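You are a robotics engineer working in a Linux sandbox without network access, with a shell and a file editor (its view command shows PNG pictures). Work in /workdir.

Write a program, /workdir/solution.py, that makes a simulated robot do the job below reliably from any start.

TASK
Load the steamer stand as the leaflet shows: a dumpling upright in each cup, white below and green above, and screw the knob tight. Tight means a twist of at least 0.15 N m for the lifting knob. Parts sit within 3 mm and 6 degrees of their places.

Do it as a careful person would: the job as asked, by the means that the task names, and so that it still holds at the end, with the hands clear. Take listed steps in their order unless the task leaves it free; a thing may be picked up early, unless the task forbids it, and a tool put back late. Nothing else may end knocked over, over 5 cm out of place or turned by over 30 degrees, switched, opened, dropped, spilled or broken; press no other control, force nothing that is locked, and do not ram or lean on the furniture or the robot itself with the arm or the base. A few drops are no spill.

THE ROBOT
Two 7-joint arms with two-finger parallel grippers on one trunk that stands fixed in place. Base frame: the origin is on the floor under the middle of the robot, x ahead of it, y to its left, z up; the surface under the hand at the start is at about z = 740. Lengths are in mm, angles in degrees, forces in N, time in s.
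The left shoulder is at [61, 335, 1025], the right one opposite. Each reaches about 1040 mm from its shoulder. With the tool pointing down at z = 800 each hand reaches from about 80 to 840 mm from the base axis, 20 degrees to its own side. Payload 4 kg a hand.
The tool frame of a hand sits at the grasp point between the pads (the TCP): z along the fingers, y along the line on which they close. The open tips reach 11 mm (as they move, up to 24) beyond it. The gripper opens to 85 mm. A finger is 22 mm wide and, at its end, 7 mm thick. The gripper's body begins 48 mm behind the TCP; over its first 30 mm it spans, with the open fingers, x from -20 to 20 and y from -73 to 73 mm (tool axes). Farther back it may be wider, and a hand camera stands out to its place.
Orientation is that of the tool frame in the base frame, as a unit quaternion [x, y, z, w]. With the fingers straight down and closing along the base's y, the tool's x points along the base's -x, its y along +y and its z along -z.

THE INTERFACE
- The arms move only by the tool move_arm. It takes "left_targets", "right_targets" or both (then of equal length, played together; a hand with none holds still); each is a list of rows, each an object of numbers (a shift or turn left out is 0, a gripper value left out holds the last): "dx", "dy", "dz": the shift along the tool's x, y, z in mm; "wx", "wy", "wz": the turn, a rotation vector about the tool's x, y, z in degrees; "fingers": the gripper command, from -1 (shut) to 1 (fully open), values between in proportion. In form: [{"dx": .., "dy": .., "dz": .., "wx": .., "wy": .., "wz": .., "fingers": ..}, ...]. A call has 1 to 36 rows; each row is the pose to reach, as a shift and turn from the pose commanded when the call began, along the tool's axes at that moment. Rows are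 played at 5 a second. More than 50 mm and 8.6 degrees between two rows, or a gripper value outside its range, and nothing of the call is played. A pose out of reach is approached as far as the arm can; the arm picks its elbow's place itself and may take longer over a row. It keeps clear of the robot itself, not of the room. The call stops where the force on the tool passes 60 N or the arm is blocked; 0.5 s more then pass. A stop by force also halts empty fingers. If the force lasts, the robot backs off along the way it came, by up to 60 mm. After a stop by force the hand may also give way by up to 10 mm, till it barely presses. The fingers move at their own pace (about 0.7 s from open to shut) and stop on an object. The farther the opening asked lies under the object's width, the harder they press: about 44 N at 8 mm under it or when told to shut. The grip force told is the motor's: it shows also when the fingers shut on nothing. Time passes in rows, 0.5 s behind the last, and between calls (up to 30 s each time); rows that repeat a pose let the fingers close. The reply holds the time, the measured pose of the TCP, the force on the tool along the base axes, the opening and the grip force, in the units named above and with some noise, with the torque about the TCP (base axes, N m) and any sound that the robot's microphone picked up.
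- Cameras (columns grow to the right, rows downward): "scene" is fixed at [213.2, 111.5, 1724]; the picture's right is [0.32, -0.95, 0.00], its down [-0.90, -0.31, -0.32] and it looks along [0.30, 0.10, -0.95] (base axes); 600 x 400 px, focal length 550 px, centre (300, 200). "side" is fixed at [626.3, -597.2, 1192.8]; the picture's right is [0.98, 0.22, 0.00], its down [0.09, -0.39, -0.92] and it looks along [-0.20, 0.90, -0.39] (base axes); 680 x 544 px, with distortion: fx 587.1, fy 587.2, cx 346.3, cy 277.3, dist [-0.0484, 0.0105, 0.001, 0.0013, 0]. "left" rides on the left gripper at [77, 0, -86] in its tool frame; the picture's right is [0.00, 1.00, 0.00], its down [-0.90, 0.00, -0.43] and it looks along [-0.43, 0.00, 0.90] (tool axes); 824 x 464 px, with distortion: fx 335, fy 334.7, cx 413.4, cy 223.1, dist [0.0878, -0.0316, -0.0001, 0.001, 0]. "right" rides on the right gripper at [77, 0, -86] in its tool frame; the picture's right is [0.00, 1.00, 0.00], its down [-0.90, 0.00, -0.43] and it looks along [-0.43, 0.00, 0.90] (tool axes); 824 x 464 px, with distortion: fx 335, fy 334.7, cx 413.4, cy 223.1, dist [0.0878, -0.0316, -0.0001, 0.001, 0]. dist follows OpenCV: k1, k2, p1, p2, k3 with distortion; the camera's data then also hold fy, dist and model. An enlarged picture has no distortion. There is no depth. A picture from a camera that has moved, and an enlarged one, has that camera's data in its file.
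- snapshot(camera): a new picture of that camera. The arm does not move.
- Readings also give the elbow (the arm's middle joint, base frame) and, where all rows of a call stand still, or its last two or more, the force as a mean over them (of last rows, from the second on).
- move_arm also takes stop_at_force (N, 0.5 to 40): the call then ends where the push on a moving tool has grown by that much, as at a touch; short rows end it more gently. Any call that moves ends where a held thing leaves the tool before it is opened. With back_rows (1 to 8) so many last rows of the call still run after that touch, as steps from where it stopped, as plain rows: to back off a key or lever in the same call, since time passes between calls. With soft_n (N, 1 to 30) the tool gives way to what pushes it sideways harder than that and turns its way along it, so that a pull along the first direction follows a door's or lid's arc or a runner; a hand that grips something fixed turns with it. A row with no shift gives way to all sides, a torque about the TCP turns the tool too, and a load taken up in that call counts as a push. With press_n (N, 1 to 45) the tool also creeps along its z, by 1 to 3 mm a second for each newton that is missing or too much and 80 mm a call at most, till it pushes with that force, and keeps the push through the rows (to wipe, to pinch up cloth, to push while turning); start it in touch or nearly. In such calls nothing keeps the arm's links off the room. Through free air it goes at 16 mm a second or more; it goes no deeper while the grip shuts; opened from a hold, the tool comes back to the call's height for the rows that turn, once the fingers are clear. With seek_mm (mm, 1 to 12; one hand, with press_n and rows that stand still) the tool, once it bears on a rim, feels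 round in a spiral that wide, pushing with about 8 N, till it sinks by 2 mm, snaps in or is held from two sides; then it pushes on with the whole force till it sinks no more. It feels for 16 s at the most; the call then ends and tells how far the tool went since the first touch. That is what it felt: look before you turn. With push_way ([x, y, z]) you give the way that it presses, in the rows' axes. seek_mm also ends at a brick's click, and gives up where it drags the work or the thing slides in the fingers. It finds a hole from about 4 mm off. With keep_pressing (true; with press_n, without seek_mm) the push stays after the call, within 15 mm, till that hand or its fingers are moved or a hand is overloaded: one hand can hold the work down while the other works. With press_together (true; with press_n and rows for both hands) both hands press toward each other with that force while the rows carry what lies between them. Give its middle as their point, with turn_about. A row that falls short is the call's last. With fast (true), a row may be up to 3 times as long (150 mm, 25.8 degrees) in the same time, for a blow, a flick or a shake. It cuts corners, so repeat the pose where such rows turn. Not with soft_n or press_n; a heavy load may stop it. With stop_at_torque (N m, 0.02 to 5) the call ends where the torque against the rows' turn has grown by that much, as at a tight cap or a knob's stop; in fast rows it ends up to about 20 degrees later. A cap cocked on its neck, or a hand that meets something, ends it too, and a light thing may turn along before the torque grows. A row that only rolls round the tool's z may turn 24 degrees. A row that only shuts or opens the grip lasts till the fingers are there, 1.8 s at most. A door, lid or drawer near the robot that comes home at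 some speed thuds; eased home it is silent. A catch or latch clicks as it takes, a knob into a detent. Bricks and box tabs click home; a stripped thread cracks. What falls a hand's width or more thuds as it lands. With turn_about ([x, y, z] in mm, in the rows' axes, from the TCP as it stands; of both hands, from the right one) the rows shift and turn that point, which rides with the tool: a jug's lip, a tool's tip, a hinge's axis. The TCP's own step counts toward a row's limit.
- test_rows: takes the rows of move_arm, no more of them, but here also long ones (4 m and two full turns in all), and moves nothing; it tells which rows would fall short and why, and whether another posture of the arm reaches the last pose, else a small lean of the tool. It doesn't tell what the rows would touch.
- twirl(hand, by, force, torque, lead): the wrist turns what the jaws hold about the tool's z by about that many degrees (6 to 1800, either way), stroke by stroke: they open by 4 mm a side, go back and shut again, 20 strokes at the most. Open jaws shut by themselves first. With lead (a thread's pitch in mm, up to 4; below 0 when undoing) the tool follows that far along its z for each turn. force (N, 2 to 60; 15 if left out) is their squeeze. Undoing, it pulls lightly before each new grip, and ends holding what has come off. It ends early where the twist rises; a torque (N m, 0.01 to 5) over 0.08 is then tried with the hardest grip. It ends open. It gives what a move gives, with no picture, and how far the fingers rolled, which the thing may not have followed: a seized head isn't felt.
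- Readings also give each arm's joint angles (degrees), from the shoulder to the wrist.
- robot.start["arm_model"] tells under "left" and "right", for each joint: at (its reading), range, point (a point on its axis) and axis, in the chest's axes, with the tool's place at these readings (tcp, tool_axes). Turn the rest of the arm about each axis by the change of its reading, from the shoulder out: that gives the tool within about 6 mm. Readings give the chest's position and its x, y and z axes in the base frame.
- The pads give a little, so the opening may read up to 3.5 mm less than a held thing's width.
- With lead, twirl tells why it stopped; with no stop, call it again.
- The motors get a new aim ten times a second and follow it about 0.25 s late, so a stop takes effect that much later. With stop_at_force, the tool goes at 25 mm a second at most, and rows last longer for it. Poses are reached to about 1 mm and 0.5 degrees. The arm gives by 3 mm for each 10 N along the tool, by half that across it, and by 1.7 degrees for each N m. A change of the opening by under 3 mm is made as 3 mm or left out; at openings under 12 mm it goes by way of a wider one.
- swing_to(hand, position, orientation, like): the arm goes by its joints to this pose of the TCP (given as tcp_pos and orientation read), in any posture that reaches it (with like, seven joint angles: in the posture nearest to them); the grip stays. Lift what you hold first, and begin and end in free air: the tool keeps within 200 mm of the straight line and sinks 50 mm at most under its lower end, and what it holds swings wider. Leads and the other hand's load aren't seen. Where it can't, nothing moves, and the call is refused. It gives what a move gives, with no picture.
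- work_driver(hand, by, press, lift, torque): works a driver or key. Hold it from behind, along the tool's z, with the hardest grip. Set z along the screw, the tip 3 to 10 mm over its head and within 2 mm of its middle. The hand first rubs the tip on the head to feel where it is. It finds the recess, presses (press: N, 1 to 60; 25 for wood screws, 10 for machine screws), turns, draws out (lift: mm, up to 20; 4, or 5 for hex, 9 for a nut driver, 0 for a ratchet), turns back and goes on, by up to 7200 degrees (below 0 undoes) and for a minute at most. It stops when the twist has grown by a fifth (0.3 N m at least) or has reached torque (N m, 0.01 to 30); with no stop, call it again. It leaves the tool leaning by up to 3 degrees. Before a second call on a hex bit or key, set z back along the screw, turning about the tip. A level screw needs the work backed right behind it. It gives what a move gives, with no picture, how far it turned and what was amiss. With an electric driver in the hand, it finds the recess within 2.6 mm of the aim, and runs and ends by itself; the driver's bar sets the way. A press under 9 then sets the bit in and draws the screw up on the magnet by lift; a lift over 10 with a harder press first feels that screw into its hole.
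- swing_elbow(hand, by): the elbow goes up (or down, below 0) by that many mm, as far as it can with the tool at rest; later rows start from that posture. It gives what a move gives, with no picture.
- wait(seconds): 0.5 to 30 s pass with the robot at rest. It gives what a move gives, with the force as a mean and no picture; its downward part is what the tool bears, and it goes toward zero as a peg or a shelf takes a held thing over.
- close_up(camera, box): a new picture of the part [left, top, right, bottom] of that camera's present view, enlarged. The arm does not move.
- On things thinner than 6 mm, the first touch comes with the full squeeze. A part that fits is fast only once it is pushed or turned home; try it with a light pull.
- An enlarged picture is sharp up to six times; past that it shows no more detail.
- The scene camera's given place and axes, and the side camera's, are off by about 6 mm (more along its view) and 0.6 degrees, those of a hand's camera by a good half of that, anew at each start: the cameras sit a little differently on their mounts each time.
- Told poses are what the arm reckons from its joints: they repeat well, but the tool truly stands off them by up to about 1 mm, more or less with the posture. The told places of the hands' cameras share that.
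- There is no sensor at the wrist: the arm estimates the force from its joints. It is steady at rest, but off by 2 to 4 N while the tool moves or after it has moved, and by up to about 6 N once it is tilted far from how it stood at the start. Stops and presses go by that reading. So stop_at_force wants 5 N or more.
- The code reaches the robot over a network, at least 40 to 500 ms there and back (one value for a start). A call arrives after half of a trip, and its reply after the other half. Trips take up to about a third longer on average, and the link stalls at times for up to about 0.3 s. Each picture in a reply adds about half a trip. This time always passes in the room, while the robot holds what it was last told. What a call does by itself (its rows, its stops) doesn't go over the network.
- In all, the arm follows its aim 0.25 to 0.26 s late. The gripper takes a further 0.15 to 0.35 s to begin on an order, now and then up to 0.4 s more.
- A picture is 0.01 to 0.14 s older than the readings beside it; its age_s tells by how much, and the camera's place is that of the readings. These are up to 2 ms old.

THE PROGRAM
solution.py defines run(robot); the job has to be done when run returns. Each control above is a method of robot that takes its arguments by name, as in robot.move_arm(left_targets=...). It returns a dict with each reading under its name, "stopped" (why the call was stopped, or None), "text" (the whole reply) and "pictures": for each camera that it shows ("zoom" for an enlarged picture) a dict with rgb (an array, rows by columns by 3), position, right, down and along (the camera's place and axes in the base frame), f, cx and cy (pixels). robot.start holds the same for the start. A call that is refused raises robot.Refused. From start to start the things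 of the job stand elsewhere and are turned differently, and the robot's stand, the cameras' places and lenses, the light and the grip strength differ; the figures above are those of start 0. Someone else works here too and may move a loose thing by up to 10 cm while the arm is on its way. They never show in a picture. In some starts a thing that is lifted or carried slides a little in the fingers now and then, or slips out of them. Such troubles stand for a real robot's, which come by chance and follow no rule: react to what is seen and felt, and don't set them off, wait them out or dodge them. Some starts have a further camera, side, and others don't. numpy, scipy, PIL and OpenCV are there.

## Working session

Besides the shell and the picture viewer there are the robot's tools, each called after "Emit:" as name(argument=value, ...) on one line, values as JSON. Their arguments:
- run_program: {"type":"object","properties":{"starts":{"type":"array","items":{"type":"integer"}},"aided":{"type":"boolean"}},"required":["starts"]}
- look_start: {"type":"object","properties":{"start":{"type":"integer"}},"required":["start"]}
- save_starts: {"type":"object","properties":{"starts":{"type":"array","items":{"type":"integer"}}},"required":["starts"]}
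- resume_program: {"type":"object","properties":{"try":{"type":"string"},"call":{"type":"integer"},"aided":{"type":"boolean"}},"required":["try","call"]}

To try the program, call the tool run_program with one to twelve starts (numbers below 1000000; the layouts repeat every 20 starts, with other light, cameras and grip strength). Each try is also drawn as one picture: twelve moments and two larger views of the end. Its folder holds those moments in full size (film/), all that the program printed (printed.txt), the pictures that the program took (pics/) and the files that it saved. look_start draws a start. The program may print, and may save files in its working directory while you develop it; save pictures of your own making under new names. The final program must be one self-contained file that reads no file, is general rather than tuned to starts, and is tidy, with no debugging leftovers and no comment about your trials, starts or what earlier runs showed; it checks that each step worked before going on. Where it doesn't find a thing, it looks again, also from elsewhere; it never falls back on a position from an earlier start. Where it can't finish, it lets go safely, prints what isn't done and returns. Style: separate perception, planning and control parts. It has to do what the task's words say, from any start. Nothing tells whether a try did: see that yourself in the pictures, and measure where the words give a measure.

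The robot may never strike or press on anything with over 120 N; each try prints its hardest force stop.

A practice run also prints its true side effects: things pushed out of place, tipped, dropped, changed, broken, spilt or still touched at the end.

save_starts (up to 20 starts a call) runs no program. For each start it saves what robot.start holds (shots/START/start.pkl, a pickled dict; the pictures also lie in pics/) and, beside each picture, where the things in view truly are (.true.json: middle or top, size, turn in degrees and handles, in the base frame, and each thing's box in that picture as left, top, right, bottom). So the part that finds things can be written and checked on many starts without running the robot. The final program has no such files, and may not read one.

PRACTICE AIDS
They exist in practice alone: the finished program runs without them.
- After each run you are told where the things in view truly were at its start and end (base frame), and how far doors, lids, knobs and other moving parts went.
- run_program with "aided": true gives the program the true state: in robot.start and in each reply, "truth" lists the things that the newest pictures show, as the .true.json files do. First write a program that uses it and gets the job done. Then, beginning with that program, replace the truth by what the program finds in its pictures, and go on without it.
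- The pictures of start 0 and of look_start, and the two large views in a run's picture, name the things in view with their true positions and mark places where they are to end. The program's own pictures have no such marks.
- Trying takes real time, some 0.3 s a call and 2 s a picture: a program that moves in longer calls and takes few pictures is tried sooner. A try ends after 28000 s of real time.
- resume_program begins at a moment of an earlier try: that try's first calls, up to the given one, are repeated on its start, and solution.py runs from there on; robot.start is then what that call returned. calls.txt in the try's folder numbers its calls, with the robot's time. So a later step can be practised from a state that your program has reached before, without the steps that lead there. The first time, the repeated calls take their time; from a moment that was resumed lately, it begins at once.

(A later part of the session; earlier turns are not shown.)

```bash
    def lowest_on_post(self, tool, kind):
        """A pose, raised till the hand's body clears the post that rises between the fingers."""
        post = self.world.obstacles()[:1]
        while self.clearance(tool, kind.width, post) < 2.0 and tool[2, 3] < self.travel_height:
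            tool = shifted(tool, UP)
        return tool

    # ----- Picking up what has fallen, and standing it on a spare spot -----

    def first_reached(self, options):
        """The cheapest of some (cost, tool pose, choice) triples whose pose the arm reaches."""
        for cost, tool, choice in sorted(options, key=lambda option: option[0])[:60]:
            if cost < 1000.0 and self.reaches(tool):
                return choice
        raise Mishap("the arm finds no way there")

    def righting(self, kind, held, width):
        """The cost and the tool pose of setting a load on a floor at the origin, as nearly upright as may be."""
        tools = [tool_pose((0, 0, 0), 0.0, pitch) for pitch in self.RESTING_PITCHES]
        ups = np.array([tool[2, :3] for tool in tools])
        stance = -(carry(held, kind.surface) @ ups.T).min(0)
        drop = np.maximum([headroom(round(width), pitch) for pitch in self.RESTING_PITCHES] - stance, 0.0)
        upright = ups @ held[:3, 2]
        lean = np.degrees(np.arccos(np.clip(np.abs(upright) if kind in SLEEVES else upright, -1.0, 1.0)))
        if kind in DUMPLINGS:
            costs = 0.25 * lean + 25.0 * (lean > 48.0)
        else:
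            costs = np.minimum(3.0 * lean, 35.0 + 0.5 * np.abs(lean - 90.0))
        costs += drop ** 2 + np.abs(self.RESTING_PITCHES) / 50.0
        best = np.argmin(costs)
        middle = carry(tools[best] @ held, kind.height / 2 * UP)
        return costs[best], shifted(tools[best], (-middle[0], -middle[1], stance[best] + drop[best]))

    def makeshift_grasps(self, part):
        """(Cost, grasp) of the ways to pinch a part in any attitude between fingers that close level."""
        kind, axis, points, floor = part.kind, part.pose[:3, 2], part.surface, self.world.floor_under(part)
        holds = kind.height * np.array([0.5, 0.3, 0.7]) if kind in SLEEVES else [kind.pinch_height]
        for yaw, hold in itertools.product(bearing(axis) + self.YAWS, holds):
            line, spot = heading(yaw + 90.0), carry(part.pose, hold * UP)
            slant, spread = abs(line @ axis), (points - spot) @ line
            if kind not in DUMPLINGS and 0.15 < slant < 0.97:
                continue
            width = np.ptp(spread) - DUMPLING_GIVE * (kind in DUMPLINGS)
            for pitch in self.MAKESHIFT_PITCHES:
                tool = self.pinch(kind, spot + (spread.min() + spread.max()) / 2 * line, yaw, pitch, width)
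                back = max(floor + headroom(round(width), pitch) - tool[2, 3], 0.0) / -tool[2, 2]
                if back < max(kind.pinch_depth - 2.5, 3.0):
                    tool = shifted(tool, -back * tool[:3, 2])
                    cost = 15.0 * slant + abs(hold - holds[0]) / 2.0 + back + abs(pitch) / 50.0
                    yield cost, Grasp(tool, width, round(np.ptp(spread) + 9.0), False)

    def salvage(self, part):
        """The makeshift grasp by which a part is best picked up and turned upright."""
        world, rings, options = self.world, self.world.obstacles(but=part), []
        overhung = (world.top_plate is not None and part.middle[2] < world.top_plate.pose[2, 3]
                    and apart(part.pose, world.stand.pose) < PLATE.radius + 50.0)
        for cost, grasp in self.makeshift_grasps(part):
            cost += self.righting(part.kind, np.linalg.inv(grasp.tool) @ part.pose, grasp.width)[0]
            ahead = grasp.tool[:3, 2] * (1, 1, 0)
            for slide in (None, 45.0 * unit(ahead)) if overhung and np.linalg.norm(ahead) > 0.4 else (None,):
                total = (cost + self.cost(grasp.tool, grasp.opening, rings, slide) + self.aversion(grasp.tool)
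                         + 5.0 * (slide is not None))
                options.append((total, grasp.tool, replace(grasp, slide=slide)))
        return self.first_reached(options)

    def spare_spots(self, kind, rings):
        """Points of the bare table, within easy reach, that have the most room round them."""
        world, chosen = self.world, []
        things = np.vstack([rings[:, [0, 1, 3]]] + [(*board, 45.0) for board in world.boards])
        spots = np.c_[world.room.spots, np.full(len(world.room.spots), world.table)]
        reach = np.linalg.norm((spots - self.linkage.shoulder)[:, :2], axis=1)
        spots = spots[(reach > 260.0) & (reach < 620.0)]
        room = np.minimum((np.linalg.norm(spots[:, None, :2] - things[:, :2], axis=2) - things[:, 2]).min(1),
                          [self.room_gaps(spot[None]).min() - 20.0 for spot in spots]) - kind.radius
        for index in np.argsort(-room):
            if room[index] > 8.0 and all(np.linalg.norm(spots[index] - other) > 70.0 for other, _ in chosen):
                chosen.append((spots[index], room[index]))
        return chosen[:10]

    def resting(self, load, now):
        """The tool pose that sets a load down on a spare spot; one that will lie is laid handy for a new grasp."""
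        kind, opening, rings = load.part.kind, load.grasp.opening, self.world.obstacles(but=load.part)
        stance, options = self.righting(kind, load.held, load.grasp.width)[1], []
        for (spot, room), yaw in itertools.product(self.spare_spots(kind, rings), self.YAWS):
            tool = pose(spot, turn(yaw * UP)) @ stance
            cost = (self.cost(tool, opening, rings) + max(45.0 - room, 0.0) / 3.0 + apart(tool, now) / 100.0
                    + self.aversion(tool))
            axis = (tool @ load.held)[:3, 2]
            if abs(axis[2]) < 0.65:
                anew = [self.pinch(kind, spot + 15.0 * UP, bearing(way * axis), 45.0 * way) for way in (1, -1)]
                cost += min(self.cost(other, opening, rings) for other in anew) + 20.0 * (axis @ (spot - self.linkage.shoulder) > 0)
            options.append((cost, tool, tool))
        return self.first_reached(options)
E
cat > src/e_job.py <<'E'


class Hand:
    """The working hand: moves that keep to the plan and watch over the load."""

    def __init__(self, arm, eye, plan):
        self.arm, self.eye, self.plan = arm, eye, plan
        self.load, self.way_out = None, None

    @property
    def body(self):
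        """Points on the hand and its load, in the tool frame."""
        hand = hand_points(round(self.arm.width))
        return hand if self.load is None else np.vstack([hand, self.load.points])

    @property
    def load_pose(self):
        return self.arm.pose @ self.load.held

    def _see_through(self, motion):
        """Make a motion, going on after a false alarm about the load."""
        for _ in range(4):
            stopped = motion()
            if not stopped:
                return
            if self.load is None or "held thing" not in stopped:
                break
            self.check_load()
        raise Mishap(stopped)

    def move(self, target, step=10.0):
        self._see_through(lambda: self.arm.move(target, step))

    def feel(self, target, step, force):
        """Creep towards a pose till something is touched; tell how far off it the tool has stayed."""
        stopped = self.arm.move(target, step, stop_at_force=force)
        if stopped and self.load is not None and "held thing" in stopped:
            self.check_load()
        return float(np.linalg.norm(self.arm.pose[:3, 3] - target[:3, 3]))

    def lower(self, target, slack=3.5):
        """Go to a pose that should be free, or to within some slack of it, without pressing on what is in the way."""
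        left = math.inf
        for _ in range(5):
            before, left = left, self.feel(target, 5.0, 7.0)
            if left < 1.5 or left > before - 1.5:
                break
        if left > slack:
            raise Astray("something is in the hand's way")

    def slide_in(self, target, slack):
        """Go in under an overhang, from which the hand has to come out again before it may rise."""
        self.way_out = shifted(self.arm.pose, 3.0 * UP)
        self.lower(target, slack)

    def rise(self):
        if self.way_out is not None:
            self.move(self.way_out, 5.0)
            self.way_out = None
        target = self.plan.raised(self.arm.pose, self.body)
        if target[2, 3] > self.arm.pose[2, 3] + 2.0:
            self.move(target)

    def open(self, opening):
        """Go up, and there set the empty fingers to an opening."""
        self.rise()
        if abs(self.arm.width - opening) > 1.0:
            self.arm.grip(opening)

    def go(self, goal):
        """Go up, and across to a pose or to the lowest one over it at which the hand may travel."""
        self.rise()
        goal = self.plan.raised(goal, self.body)
        distance, angle = difference(self.arm.pose, goal)
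        if distance > 20.0 or angle > 5.0:
            for station in self.plan.route(self.arm.joints, goal, self.body):
                self._see_through(lambda: self.arm.swing(*station))
        elif distance > 1.0 or angle > 0.5:
            self.move(goal)
        distance, angle = difference(self.arm.pose, goal)
        if distance > 5.0 or angle > 3.0:
            raise Mishap("the arm did not get there")

    def look_from(self, tool):
        self.go(tool)
        return self.eye.look()

    def looks_from(self, tools, point=None):
        """Views, whole or close on a point, from those of some poses that the empty hand gets to."""
        for tool in tools:
            try:
                self.go(tool)
            except Mishap:
                if self.load is not None:
                    raise
            else:
                yield self.eye.look() if point is None else self.eye.look_closely(point, 2.0)

    def grips(self, kind):
        """Whether the fingers feel something of about a kind's width."""
        return self.arm.squeeze > 0.5 and self.arm.width > 0.5 * kind.width

    def close_softly(self, width):
        """Close by stages on something that dents, and anew, a little farther, while it is not felt."""
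        self.arm.grip(width + 6.8)
        for opening in (width, width - 0.4, width - 1.0):
            self.arm.grip(width + 3.4)
            self.arm.grip(opening)
            if self.arm.squeeze > 0.45:
                break

    def close_on(self, part, grasp):
        kind, held = part.kind, np.linalg.inv(self.arm.pose) @ part.pose
        if kind in DUMPLINGS:
            self.close_softly(grasp.width)
        else:
            self.arm.grip(0.0)
            if not self.grips(kind):
                self.arm.grip(grasp.opening)
                raise Astray(f"the fingers missed the {kind.name}")
        if kind is not PLATE:
            spread = carry(held, kind.surface)[:, 1]
            held[1, 3] -= (spread.min() + spread.max()) / 2
        self.load = Load(part, held, grasp)

    def see_load(self):
        """The load's pose, as far as a new picture and the fingers' feel bear it out."""
        kind, guess, felt = self.load.part.kind, self.load_pose, self.grips(self.load.part.kind)
        if kind not in DUMPLINGS and not felt:
            return None
        if kind is PLATE:
            return find_plate(self.eye.look(), guess, 30.0)
        view = self.eye.look_closely(carry(guess, kind.height / 2 * UP))
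        fit = measure_held(view, kind, self.arm.pose, self.arm.width, guess)
        if kind not in DUMPLINGS:
            return fit.pose if fit.support > LEAST_SUPPORT else None
        if fit.support > DUMPLING_SUPPORT and difference(guess, fit.pose)[0] > 1.6:
            return fit.pose
        return guess if felt or fit.support > 0.3 else None

    def check_load(self):
        """Measure how the load sits in the fingers, if it is still there."""
        load, found = self.load, self.see_load()
        if found is not None:
            load.held = np.linalg.inv(self.arm.pose) @ found
        elif not self.grips(load.part.kind):
            self.plan.world.lose(load.part, self.load_pose)
            self.load = None
            raise Astray(f"the {load.part.kind.name} slipped out of the fingers")
        elif load.grasp.proper:
            load.grasp.proper = False
            raise Mishap(f"the {load.part.kind.name} sits askew in the fingers")

    def release(self):
        """Let go of the load, which is then expected where the fingers held it."""
        part, opening = self.load.part, self.load.grasp.opening
        part.pose, self.load = self.load_pose, None
        self.arm.grip(opening - 3.0 * (part.kind in DUMPLINGS))


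class Scout:
    """Takes the empty hand's camera round, and keeps the world up to date with what it sees."""

    CALIBRATION_VIEWS = ((45, 0, 150), (45, 25, 130), (-45, -10, 150), (-45, 25, 190), (-130, 25, 130), (-130, 0, 150))
    SEARCH_VIEWS = ((0, 10, 200), (90, 10, 200), (-90, 10, 200), (45, 0, 260))
    SECOND_VIEWS = ((60, 10, 110), (-60, 10, 110))
    WELL_PLACED = 0.75

    def __init__(self, hand, palette):
        self.hand, self.eye, self.plan, self.world = hand, hand.eye, hand.plan, hand.plan.world
        self.palette = palette

    def views(self, point, choices):
        return self.hand.looks_from(self.plan.viewpoints(point, self.hand.body, choices))

    # ----- The whole table -----

    def scan(self, attempt):
        self.hand.open(FULL_OPENING)
        views = list(self.hand.looks_from(self.plan.scan(attempt)))
        if len(views) < 2:
            raise Mishap("the camera does not get over the table")
        return views

    def survey(self, attempt):
        """Look the table over, calibrate the camera on a plate, and find all the parts."""
        world, views = self.world, self.scan(attempt)
        plates = take_stock(views, self.palette, Room(views, self.palette), world.table, [PLATE] * 2)
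        if not plates:
            raise Mishap("no plate is to be seen")
        self.calibrate(min(plates, key=lambda plate: plate.pose[1, 3]).pose)
        for view in views:
            view.mount_error = self.eye.mount_error
        world.room = Room(views, self.palette)
        parts = take_stock(views, self.palette, world.room, world.table, (STAND, *STEPS))
        stand = next((part for part in parts if part.kind is STAND), None)
        if stand is None:
            raise Mishap("the stand is not to be seen")
        world.furnish(stand, [part for part in parts if part is not stand])

    def calibrate(self, plate):
        self.eye.mount_error = np.eye(4)
        sightings = [(view.told, find_plate(view, plate, 25.0))
                     for view in self.views(plate[:3, 3], self.CALIBRATION_VIEWS)]
        sightings = [(camera, found) for camera, found in sightings if found is not None]
        if len(sightings) < 4:
            raise Mishap("the plate to calibrate on is not to be seen")
        error, plate, misfit = calibrate(sightings)
        if misfit > 2.5:
            raise Mishap("the views of the plate do not agree")
        self.eye.mount_error, self.world.table = error, plate[2, 3]

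    def restock(self, attempt):
        """Look the table over anew, and hunt for what is missing of the kind that is to be fitted next."""
        world, views = self.world, self.scan(attempt)
        with contextlib.suppress(Mishap):
            self.check_stand(next(iter(best_views(views, world.stand.middle)), views[0]))
            self.check_cups()
        kind = world.remaining[0]
        seen = take_stock(views, self.palette, world.room, world.table, world.remaining, [world.stand, *world.fitted])

        def among(part, others):
            return any(other.kind is part.kind and difference(other.pose, part.pose)[0] < 8.0 for other in others)

        leads = [part for part in seen if part.kind is kind and not among(part, world.loose)]
        world.traces[:0] = [part for part in world.loose if not among(part, seen)]
        world.loose = [part for part in seen if part not in leads]
        self.hunt(kind, views, [lead.pose[:2, 3] for lead in leads])

    def hunt(self, kind, views, leads):
        """Look closely wherever lost parts of a kind may have come to rest, till none is missing."""
        world = self.world

        def missing():
            return world.remaining.count(kind) > sum(part.kind is kind for part in world.loose)

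        place = pose(world.place_for(kind))
        if missing() and any(trace.kind is kind and apart(trace.pose, place) < 25.0 for trace in world.traces):
            found = self.seat(kind, self.views(place[:3, 3], self.SECOND_VIEWS))
            if found is not None and self.plan.misplacement(kind, found) < self.WELL_PLACED:
                world.loose.append(Part(kind, found))
        small = [part for part in [*world.loose, *world.fitted] if part.kind is not PLATE]
        patches = [] if kind is PLATE else colour_spots(views, self.palette, kind, world.table + 14.0, world.room.area)
        patches = [patch for patch in patches if not world.room.on_leaflet(patch)
                   and all(np.linalg.norm(patch - part.middle[:2]) > part.kind.radius + 5.0 for part in small)]
        for point in self.plan.haunts(kind, leads, patches):
            found = self.search(kind, point) if missing() else None
            if found is not None:
                world.loose.append(Part(kind, found))

    # ----- One loose part -----

    def search(self, kind, point, but=None):
        """The pose of a part that stands, leans or lies near a point and is none of the known ones but one."""
        known = [part for part in [*self.world.loose, *self.world.fitted]
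                 if part is not but and (part.kind is PLATE) == (kind is PLATE)]
        self.hand.open(FULL_OPENING)
        return self.search_plate(point, known) if kind is PLATE else self.search_small(kind, point, known, but)

    def search_plate(self, point, known):
        for view in self.views(point, self.SEARCH_VIEWS[:2]):
            for height in point[2] + np.array([-20.0, 5.0, 30.0]):
                for fit in find_plates([view], height, (point[:2] - 120.0, point[:2] + 120.0)):
                    if all(difference(fit.pose, other.pose)[0] > 15.0 for other in known):
                        return fit.pose
        return None

    def search_small(self, kind, point, known, but):
        for reach, rise in ((35.0, 16.0), (12.0, 8.0)):
            shifts = (grid(LEVEL, reach, 1.5)[:, None] + grid([UP], rise, 2.0)).reshape(-1, 3)
            for other in known:
                shifts = shifts[np.linalg.norm(point + shifts - other.middle, axis=1)
                                > 0.7 * (kind.radius + other.kind.radius)]
            views = list(self.hand.looks_from(self.plan.three_sides(point, self.hand.body, but), point))
            if len(views) < 2 or not len(shifts):
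                return None
            fit = search_fallen(views, kind, point, shifts)
            found = Part(kind, fit.pose)
            if fit.support < LEAST_SUPPORT or np.linalg.norm(found.middle - point) < 10.0:
                break
            point = found.middle
        if (fit.support < FALLEN_SUPPORT or found.surface[:, 2].min() < self.world.table - 4.0
                or not self.palette.suits(found, views)):
            return None
        return pose(fit.pose[:3, 3]) if tilt(fit.pose) < 6.0 else fit.pose

    def examine(self, part):
        """Find out from several sides just how a loose part stands or lies."""
        found = self.search(part.kind, part.middle, part)
        if found is None:
            self.world.lose(part)
            raise Astray(f"the {part.kind.name} is not where it was")
        part.pose = found

    def sight(self, part, support, view=None, floors=()):
        """A part's pose in a view or in a new picture, if it stands about where it is expected."""
        if part.kind is PLATE:
            return find_plate(view or self.eye.look(), part.pose, 25.0)
        fit = measure_standing(view or self.eye.look_closely(part.middle), part.kind, part.pose, floors)
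        return fit.pose if fit.support > support else None

    def follow(self, part, support):
        """Bring a loose part's pose up to date by one look, and tell how it has moved; None if it is not seen."""
        found = self.sight(part, support, floors=[self.world.table, self.world.table + BOARD_HEIGHT])
        if found is None:
            return None
        old, part.pose = part.pose, found
        return found @ np.linalg.inv(old)

    # ----- The stand and what is on it -----

    def check_stand(self, view):
        """Follow the stand by its top plate or its disc; if it is not where it was, look for it."""
        world = self.world
        mark = world.top_plate or world.stand
        found = self.sight(mark, LEAST_SUPPORT, view)
        for view in self.views(mark.middle, self.SEARCH_VIEWS) if found is None else ():
            if mark.kind is PLATE:
                found = find_plate(view, mark.pose, 130.0)
                found = found if found is not None and abs(found[2, 3] - mark.pose[2, 3]) < 12.0 else None
            else:
                fits = find_standing([view], self.palette, world.room, STAND, [world.table])
                found = next((fit.pose for fit in fits if fit.support > 0.5), None)
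            if found is not None:
                break
        if found is None:
            raise Mishap("the stand is not to be seen")
        found = pose((*found[:2, 3], mark.pose[2, 3]), turn(bearing(found[:3, 0]) * UP))
        world.move_stand(found @ np.linalg.inv(pose(mark.pose[:3, 3], turn(bearing(mark.pose[:3, 0]) * UP))))

    @staticmethod
    def sight_in_cup(view, cup):
        fit = search_dumpling(view, pose(cup), grid(LEVEL, 8.0, 0.5))
        return fit.pose if fit.support > DUMPLING_SUPPORT else None

    def seat(self, kind, views):
        """The pose of a part in or near the next place of its kind, from as many views as it takes to be sure."""
        sightings, mean = [], None
        for view in views:
            if kind is not PLATE:
                self.check_stand(view)
            place = self.world.place_for(kind)
            if kind in DUMPLINGS:
                found = self.sight_in_cup(view, place)
            else:
                found = self.sight(Part(kind, pose(place)), SURE_SUPPORT if kind is KNOB else SEATED_SUPPORT,
                                   view if kind is PLATE else None)
            if found is not None:
                sightings.append(found[:3, 3])
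                mean = pose(np.mean(sightings, axis=0), found[:3, :3])
                if self.plan.misplacement(kind, mean) < self.WELL_PLACED:
                    break
        return mean

    def inspect(self, part):
        """See that a part that was let go sits in its place; a doubt is settled from other sides."""
        self.hand.rise()
        views = itertools.chain([self.eye.look()], self.views(part.middle, self.SECOND_VIEWS))
        found = self.seat(part.kind, views)
        if found is None:
            self.world.lose(part)
            raise Astray(f"the {part.kind.name} is not in its place")
        part.pose = found
        if self.plan.misplacement(part.kind, found) > self.WELL_PLACED:
            raise Mishap(f"the {part.kind.name} sits off its place")

    def check_cups(self):
        """See that the top plate's dumplings are still in their cups; any that is not counts as lost."""
        world = self.world
        doubtful = [number for number, cup in enumerate(world.cups) if world.in_cup(cup)]

        def sits(view, cup):
            found = self.sight_in_cup(view, cup)
            return found is not None and apart(found, pose(cup)) < PLACE_TOLERANCE

        if doubtful:
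            self.hand.open(FULL_OPENING)
            for view in self.views(world.top_plate.middle, self.SECOND_VIEWS + self.SEARCH_VIEWS[:1]):
                self.check_stand(view)
                doubtful = [number for number in doubtful if not sits(view, world.cups[number])]
                if not doubtful:
                    break
        for number in doubtful:
            world.lose(world.in_cup(world.cups[number]))

    def knob_height(self, knob):
        views = list(self.views(knob.middle, self.SECOND_VIEWS))
        if not views:
            raise Mishap("the knob is not to be seen")
        knob.pose = measure_height(views, KNOB, pose(self.world.stack_top))
        return knob.pose[2, 3] - self.world.stack_top[2]


# =============================================================================
# The job
# =============================================================================


class Job:
    """The leaflet's steps, each looked over before the next begins."""

    ATTEMPTS, VAIN_HUNTS = 10, 3
    STROKE, TIGHTENING_TORQUE = 150.0, 0.24

    def __init__(self, robot):
        self.arm, self.idle_arm = Arm(robot, "left"), Arm(robot, "right")
        eye = Eye(robot, self.arm)
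        palette = Palette(eye.first)
        self.world = World(Room([eye.first], palette))
        self.plan = Planner(self.world, self.arm.linkage)
        self.hand = Hand(self.arm, eye, self.plan)
        self.scout = Scout(self.hand, palette)
        self.up_to_date, self.tight, self.vain_hunts = True, False, 0

    def run(self):
        self.park_idle_arm()
        self.insist(self.scout.survey)
        for _ in range(2 * len(STEPS)):
            if self.world.remaining:
                self.insist(self.fit_next)
            elif not self.tight:
                self.insist(self.tighten)
            else:
                return
        raise Failure("the parts do not stay in their places")

    def insist(self, step):
        """Try a step till it works, for so many attempts."""
        self.plan.failed.clear()
        for attempt in range(self.ATTEMPTS):
            try:
                return step(attempt)
            except Mishap as mishap:
                self.up_to_date &= not isinstance(mishap, Astray)
                print(f"Trouble: {mishap}.")
        raise Failure("a step would not work")

    def give_up(self, reason):
        """Put down what the hand holds, clear the hand, and tell what is left to do."""
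        for _ in range(2):
            with contextlib.suppress(Mishap):
                if self.hand.load is not None:
                    self.set_aside()
                self.hand.rise()
        undone = [f"fit the {kind.name}" for kind in self.world.remaining] + ["tighten the knob"] * (not self.tight)
        print(f"Stopped, as {reason}. Not done: {', '.join(undone)}.")

    def park_idle_arm(self):
        """Swing the other hand out to its own side, where it is in the way of nothing."""
        tool, shoulder = self.idle_arm.pose, self.idle_arm.linkage.shoulder
        swing = -15.0 - bearing(tool[:3, 3] - shoulder)
        parked = tool_pose(shoulder + 430.0 * heading(-15.0) + 50.0 * UP, tool_angles(tool)[0] + swing)
        joints = self.idle_arm.linkage.posture(parked)
        if swing < -10.0 and joints is not None:
            self.idle_arm.swing(parked, joints)

    # ----- One part -----

    def fit_next(self, attempt):
        hand, world = self.hand, self.world
        if hand.load is not None and not hand.load.grasp.proper:
            self.set_aside()
        part = self.choose(attempt) if hand.load is None else hand.load.part
        if hand.load is None and self.plan.misplacement(part.kind, part.pose) > self.scout.WELL_PLACED:
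            self.fetch(part)
        if hand.load is not None:
            if part.kind in DUMPLINGS:
                self.set_in_cup()
            else:
                self.thread()
            hand.release()
            self.scout.inspect(part)
        world.loose.remove(part)
        world.fitted.append(part)
        print(f"The {part.kind.name} is in place.")
        if part.kind is LONG_SLEEVE:
            with contextlib.suppress(Mishap):
                self.scout.check_cups()

    def choose(self, attempt):
        """The part to fit next: the left plate; of others the nearest to the stand, but handy ones first."""
        world = self.world
        if not self.up_to_date or all(part.kind is not world.remaining[0] for part in world.loose):
            self.scout.restock(attempt)
            self.up_to_date = True
        kind = world.remaining[0]
        parts = [part for part in world.loose if part.kind is kind]
        if not parts:
            self.vain_hunts += 1
            raise (Mishap if self.vain_hunts < self.VAIN_HUNTS else Failure)(f"no {kind.name} is to be found")
        place = pose(world.place_for(kind))
        parts.sort(key=lambda part: apart(part.pose, place))
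        if apart(parts[0].pose, world.stand.pose) < PLATE.radius and parts[0].middle[2] > place[2, 3]:
            return parts[0]
        if kind is PLATE:
            return max(parts, key=lambda part: part.pose[1, 3])
        return next((part for part in parts if len(parts) > 1 and self.plan.grasp(part)), parts[0])

    def fetch(self, part):
        """Take a part by its proper grasp; one that leans, lies or is hemmed in is first stood on a spare spot."""
        for _ in range(6):
            grasp, motion = self.plan.grasp(part), None
            if grasp is not None:
                self.hand.open(grasp.opening)
                self.hand.go(grasp.tool)
                motion = self.scout.follow(part, SURE_SUPPORT)
            if motion is None:
                self.scout.examine(part)
                grasp = self.plan.grasp(part) or self.plan.salvage(part)
                self.take(part, grasp, watchful=False)
            elif difference(grasp.tool, motion @ grasp.tool)[0] < 5.0:
                self.take(part, replace(grasp, tool=motion @ grasp.tool), watchful=True)
            if self.hand.load is not None:
                if self.hand.load.grasp.proper:
                    return
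                self.set_aside()
        raise Mishap(f"the {part.kind.name} does not come to stand")

    def take(self, part, grasp, watchful):
        """Come down to a part, if need be with a look at it on the way and one at the end, and lift it."""
        hand, tool, slack = self.hand, grasp.tool, 3.5 if grasp.proper else 6.0
        self.plan.failed.append(tool)
        entry = tool if grasp.slide is None else shifted(tool, -grasp.slide)
        hand.open(grasp.opening)
        hand.go(entry)
        hover = part.surface[:, 2].max() + 10.0 - carry(tool, hand.body)[:, 2].min()
        for lift in (hover * UP, 0.0 * UP) if watchful else ():
            hand.lower(shifted(tool, lift))
            if self.plan.in_sight(self.arm.pose, part.middle, self.world.obstacles(but=part)):
                motion = self.scout.follow(part, LEAST_SUPPORT)
                if motion is None:
                    raise Astray(f"the {part.kind.name} is not where it was")
                tool = motion @ tool
                if difference(self.arm.pose, shifted(tool, lift))[0] > 1.2:
                    hand.lower(shifted(tool, lift))
        if not watchful:
            hand.lower(entry, slack)
        if grasp.slide is not None:
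            hand.slide_in(tool, slack)
        hand.close_on(part, grasp)
        hand.rise()
        hand.check_load()
        self.plan.failed.pop()

    def set_aside(self):
        """Set the load down on a spare spot of the table, upright if the hand can turn it so."""
        hand = self.hand
        tool = self.plan.resting(hand.load, self.arm.pose)
        self.plan.failed.append(tool)
        hand.go(tool)
        self.plan.failed.pop()
        hand.lower(shifted(tool, -1.5 * (hand.load.part.kind not in DUMPLINGS) * UP), slack=math.inf)
        hand.release()
        hand.rise()

    def bring_over(self):
        """Bring the load over its place, both freshly measured; give the pose that the load is to have there."""
        hand, kind = self.hand, self.hand.load.part.kind
        for _ in range(3):
            goal = self.plan.setting(hand.load, self.world.place_for(kind))
            tool = self.plan.raised(goal @ np.linalg.inv(hand.load.held), hand.body)
            self.scout.check_stand(hand.look_from(self.plan.peek(tool, hand.body) if kind is PLATE else tool))
            place = self.world.place_for(kind)
            if np.linalg.norm(place - goal[:3, 3]) > 6.0:
                continue
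            if kind is PLATE:
                goal = min(self.plan.plate_goals(place), key=lambda other: difference(other, goal)[1])
                hand.go(goal @ np.linalg.inv(hand.load.held))
            hand.check_load()
            if kind is not PLATE:
                goal = pose(place, levelling(hand.load_pose[:3, 2]) @ hand.load_pose[:3, :3])
            if difference(hand.load_pose, goal)[1] < 6.0:
                return goal
        raise Mishap(f"the {kind.name} does not keep still over its place")

    def set_in_cup(self):
        hand, goal = self.hand, self.bring_over()
        tool = goal @ np.linalg.inv(hand.load.held)
        fingertips = carry(tool, hand_points(hand.load.part.kind.width))[:, 2].min()
        tool = shifted(tool, max(0.7, self.world.top_plate.pose[2, 3] + FLOOR_HEIGHT + 1.0 - fingertips) * UP)
        hand.go(tool)
        hand.lower(tool)

    def thread(self):
        """Lower the load over the post, as far as its seat or as the hand can follow."""
        hand, goal = self.hand, self.bring_over()
        kind, tip = hand.load.part.kind, self.world.post_top
        seated = goal @ np.linalg.inv(hand.load.held)
        end = self.plan.lowest_on_post(shifted(seated, -1.5 * UP), kind)
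        hand.go(seated)
        hand.lower(shifted(seated, (tip + 5.0 - goal[2, 3]) * UP))
        if kind is PLATE:
            hand.feel(shifted(seated, (tip - 14.0 - goal[2, 3]) * UP), 3.0, 9.0)
            hand.check_load()
            if hand.load_pose[2, 3] > tip - 4.0 or apart(hand.load_pose, goal) > 3.0:
                raise Mishap("the plate has missed the post")
        for force in (6.0, 6.0, 9.0):
            left = hand.feel(at_height(self.arm.pose, end[2, 3]), 3.0, force)
            if hand.load_pose[2, 3] > tip - 3.5:
                self.arm.seek(8.0, 4.0)
            elif left < 4.0:
                break
        if hand.load_pose[2, 3] > tip - 3.5:
            raise Mishap(f"the {kind.name} does not go over the post")

    # ----- The knob -----

    def tighten(self, attempt):
        """Screw the knob down, stroke by stroke, till it takes the torque; then see that it is down."""
        hand, knob = self.hand, next(part for part in self.world.fitted if part.kind is KNOB)
        hand.open(KNOB.opening)
        self.scout.check_stand(hand.look_from(self.plan.knob_pinch(knob)))
        start = self.plan.knob_pinch(knob)
        hand.go(start)
        hand.lower(start)
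        for _ in range(math.ceil(1.15 * 360.0 * THREAD_LENGTH / THREAD_PITCH / self.STROKE)):
            stopped = self.arm.twirl(self.STROKE, self.TIGHTENING_TORQUE)
            if stopped:
                break
            hand.move(pose(self.arm.pose[:3, 3], start[:3, :3]))
        if self.scout.knob_height(knob) > PLACE_TOLERANCE or "torque" not in (stopped or ""):
            raise Mishap("the knob is not tight")
        self.scout.check_cups()
        self.tight = True
        print("The knob is tight.")


def run(robot):
    job = Job(robot)
    try:
        job.run()
    except Failure as failure:
        job.give_up(failure)
E
sed -i 's/^LEAST_SUPPORT, FALLEN_SUPPORT, DUMPLING_SUPPORT, SURE_SUPPORT = .*/LEAST_SUPPORT, SEATED_SUPPORT, FALLEN_SUPPORT, DUMPLING_SUPPORT, SURE_SUPPORT = 0.38, 0.43, 0.53, 0.58, 0.6/' src/b4_survey.py
sed -i 's/from dataclasses import dataclass, field, replace/from dataclasses import dataclass, replace/' src/a_model.py
sed -i 's/JOB.remaining/JOB.world.remaining/g; s/JOB.eye.mount_error/JOB.hand.eye.mount_error/' src/x_dev.py; ./build.sh
```

```text
2162 solution.py
```

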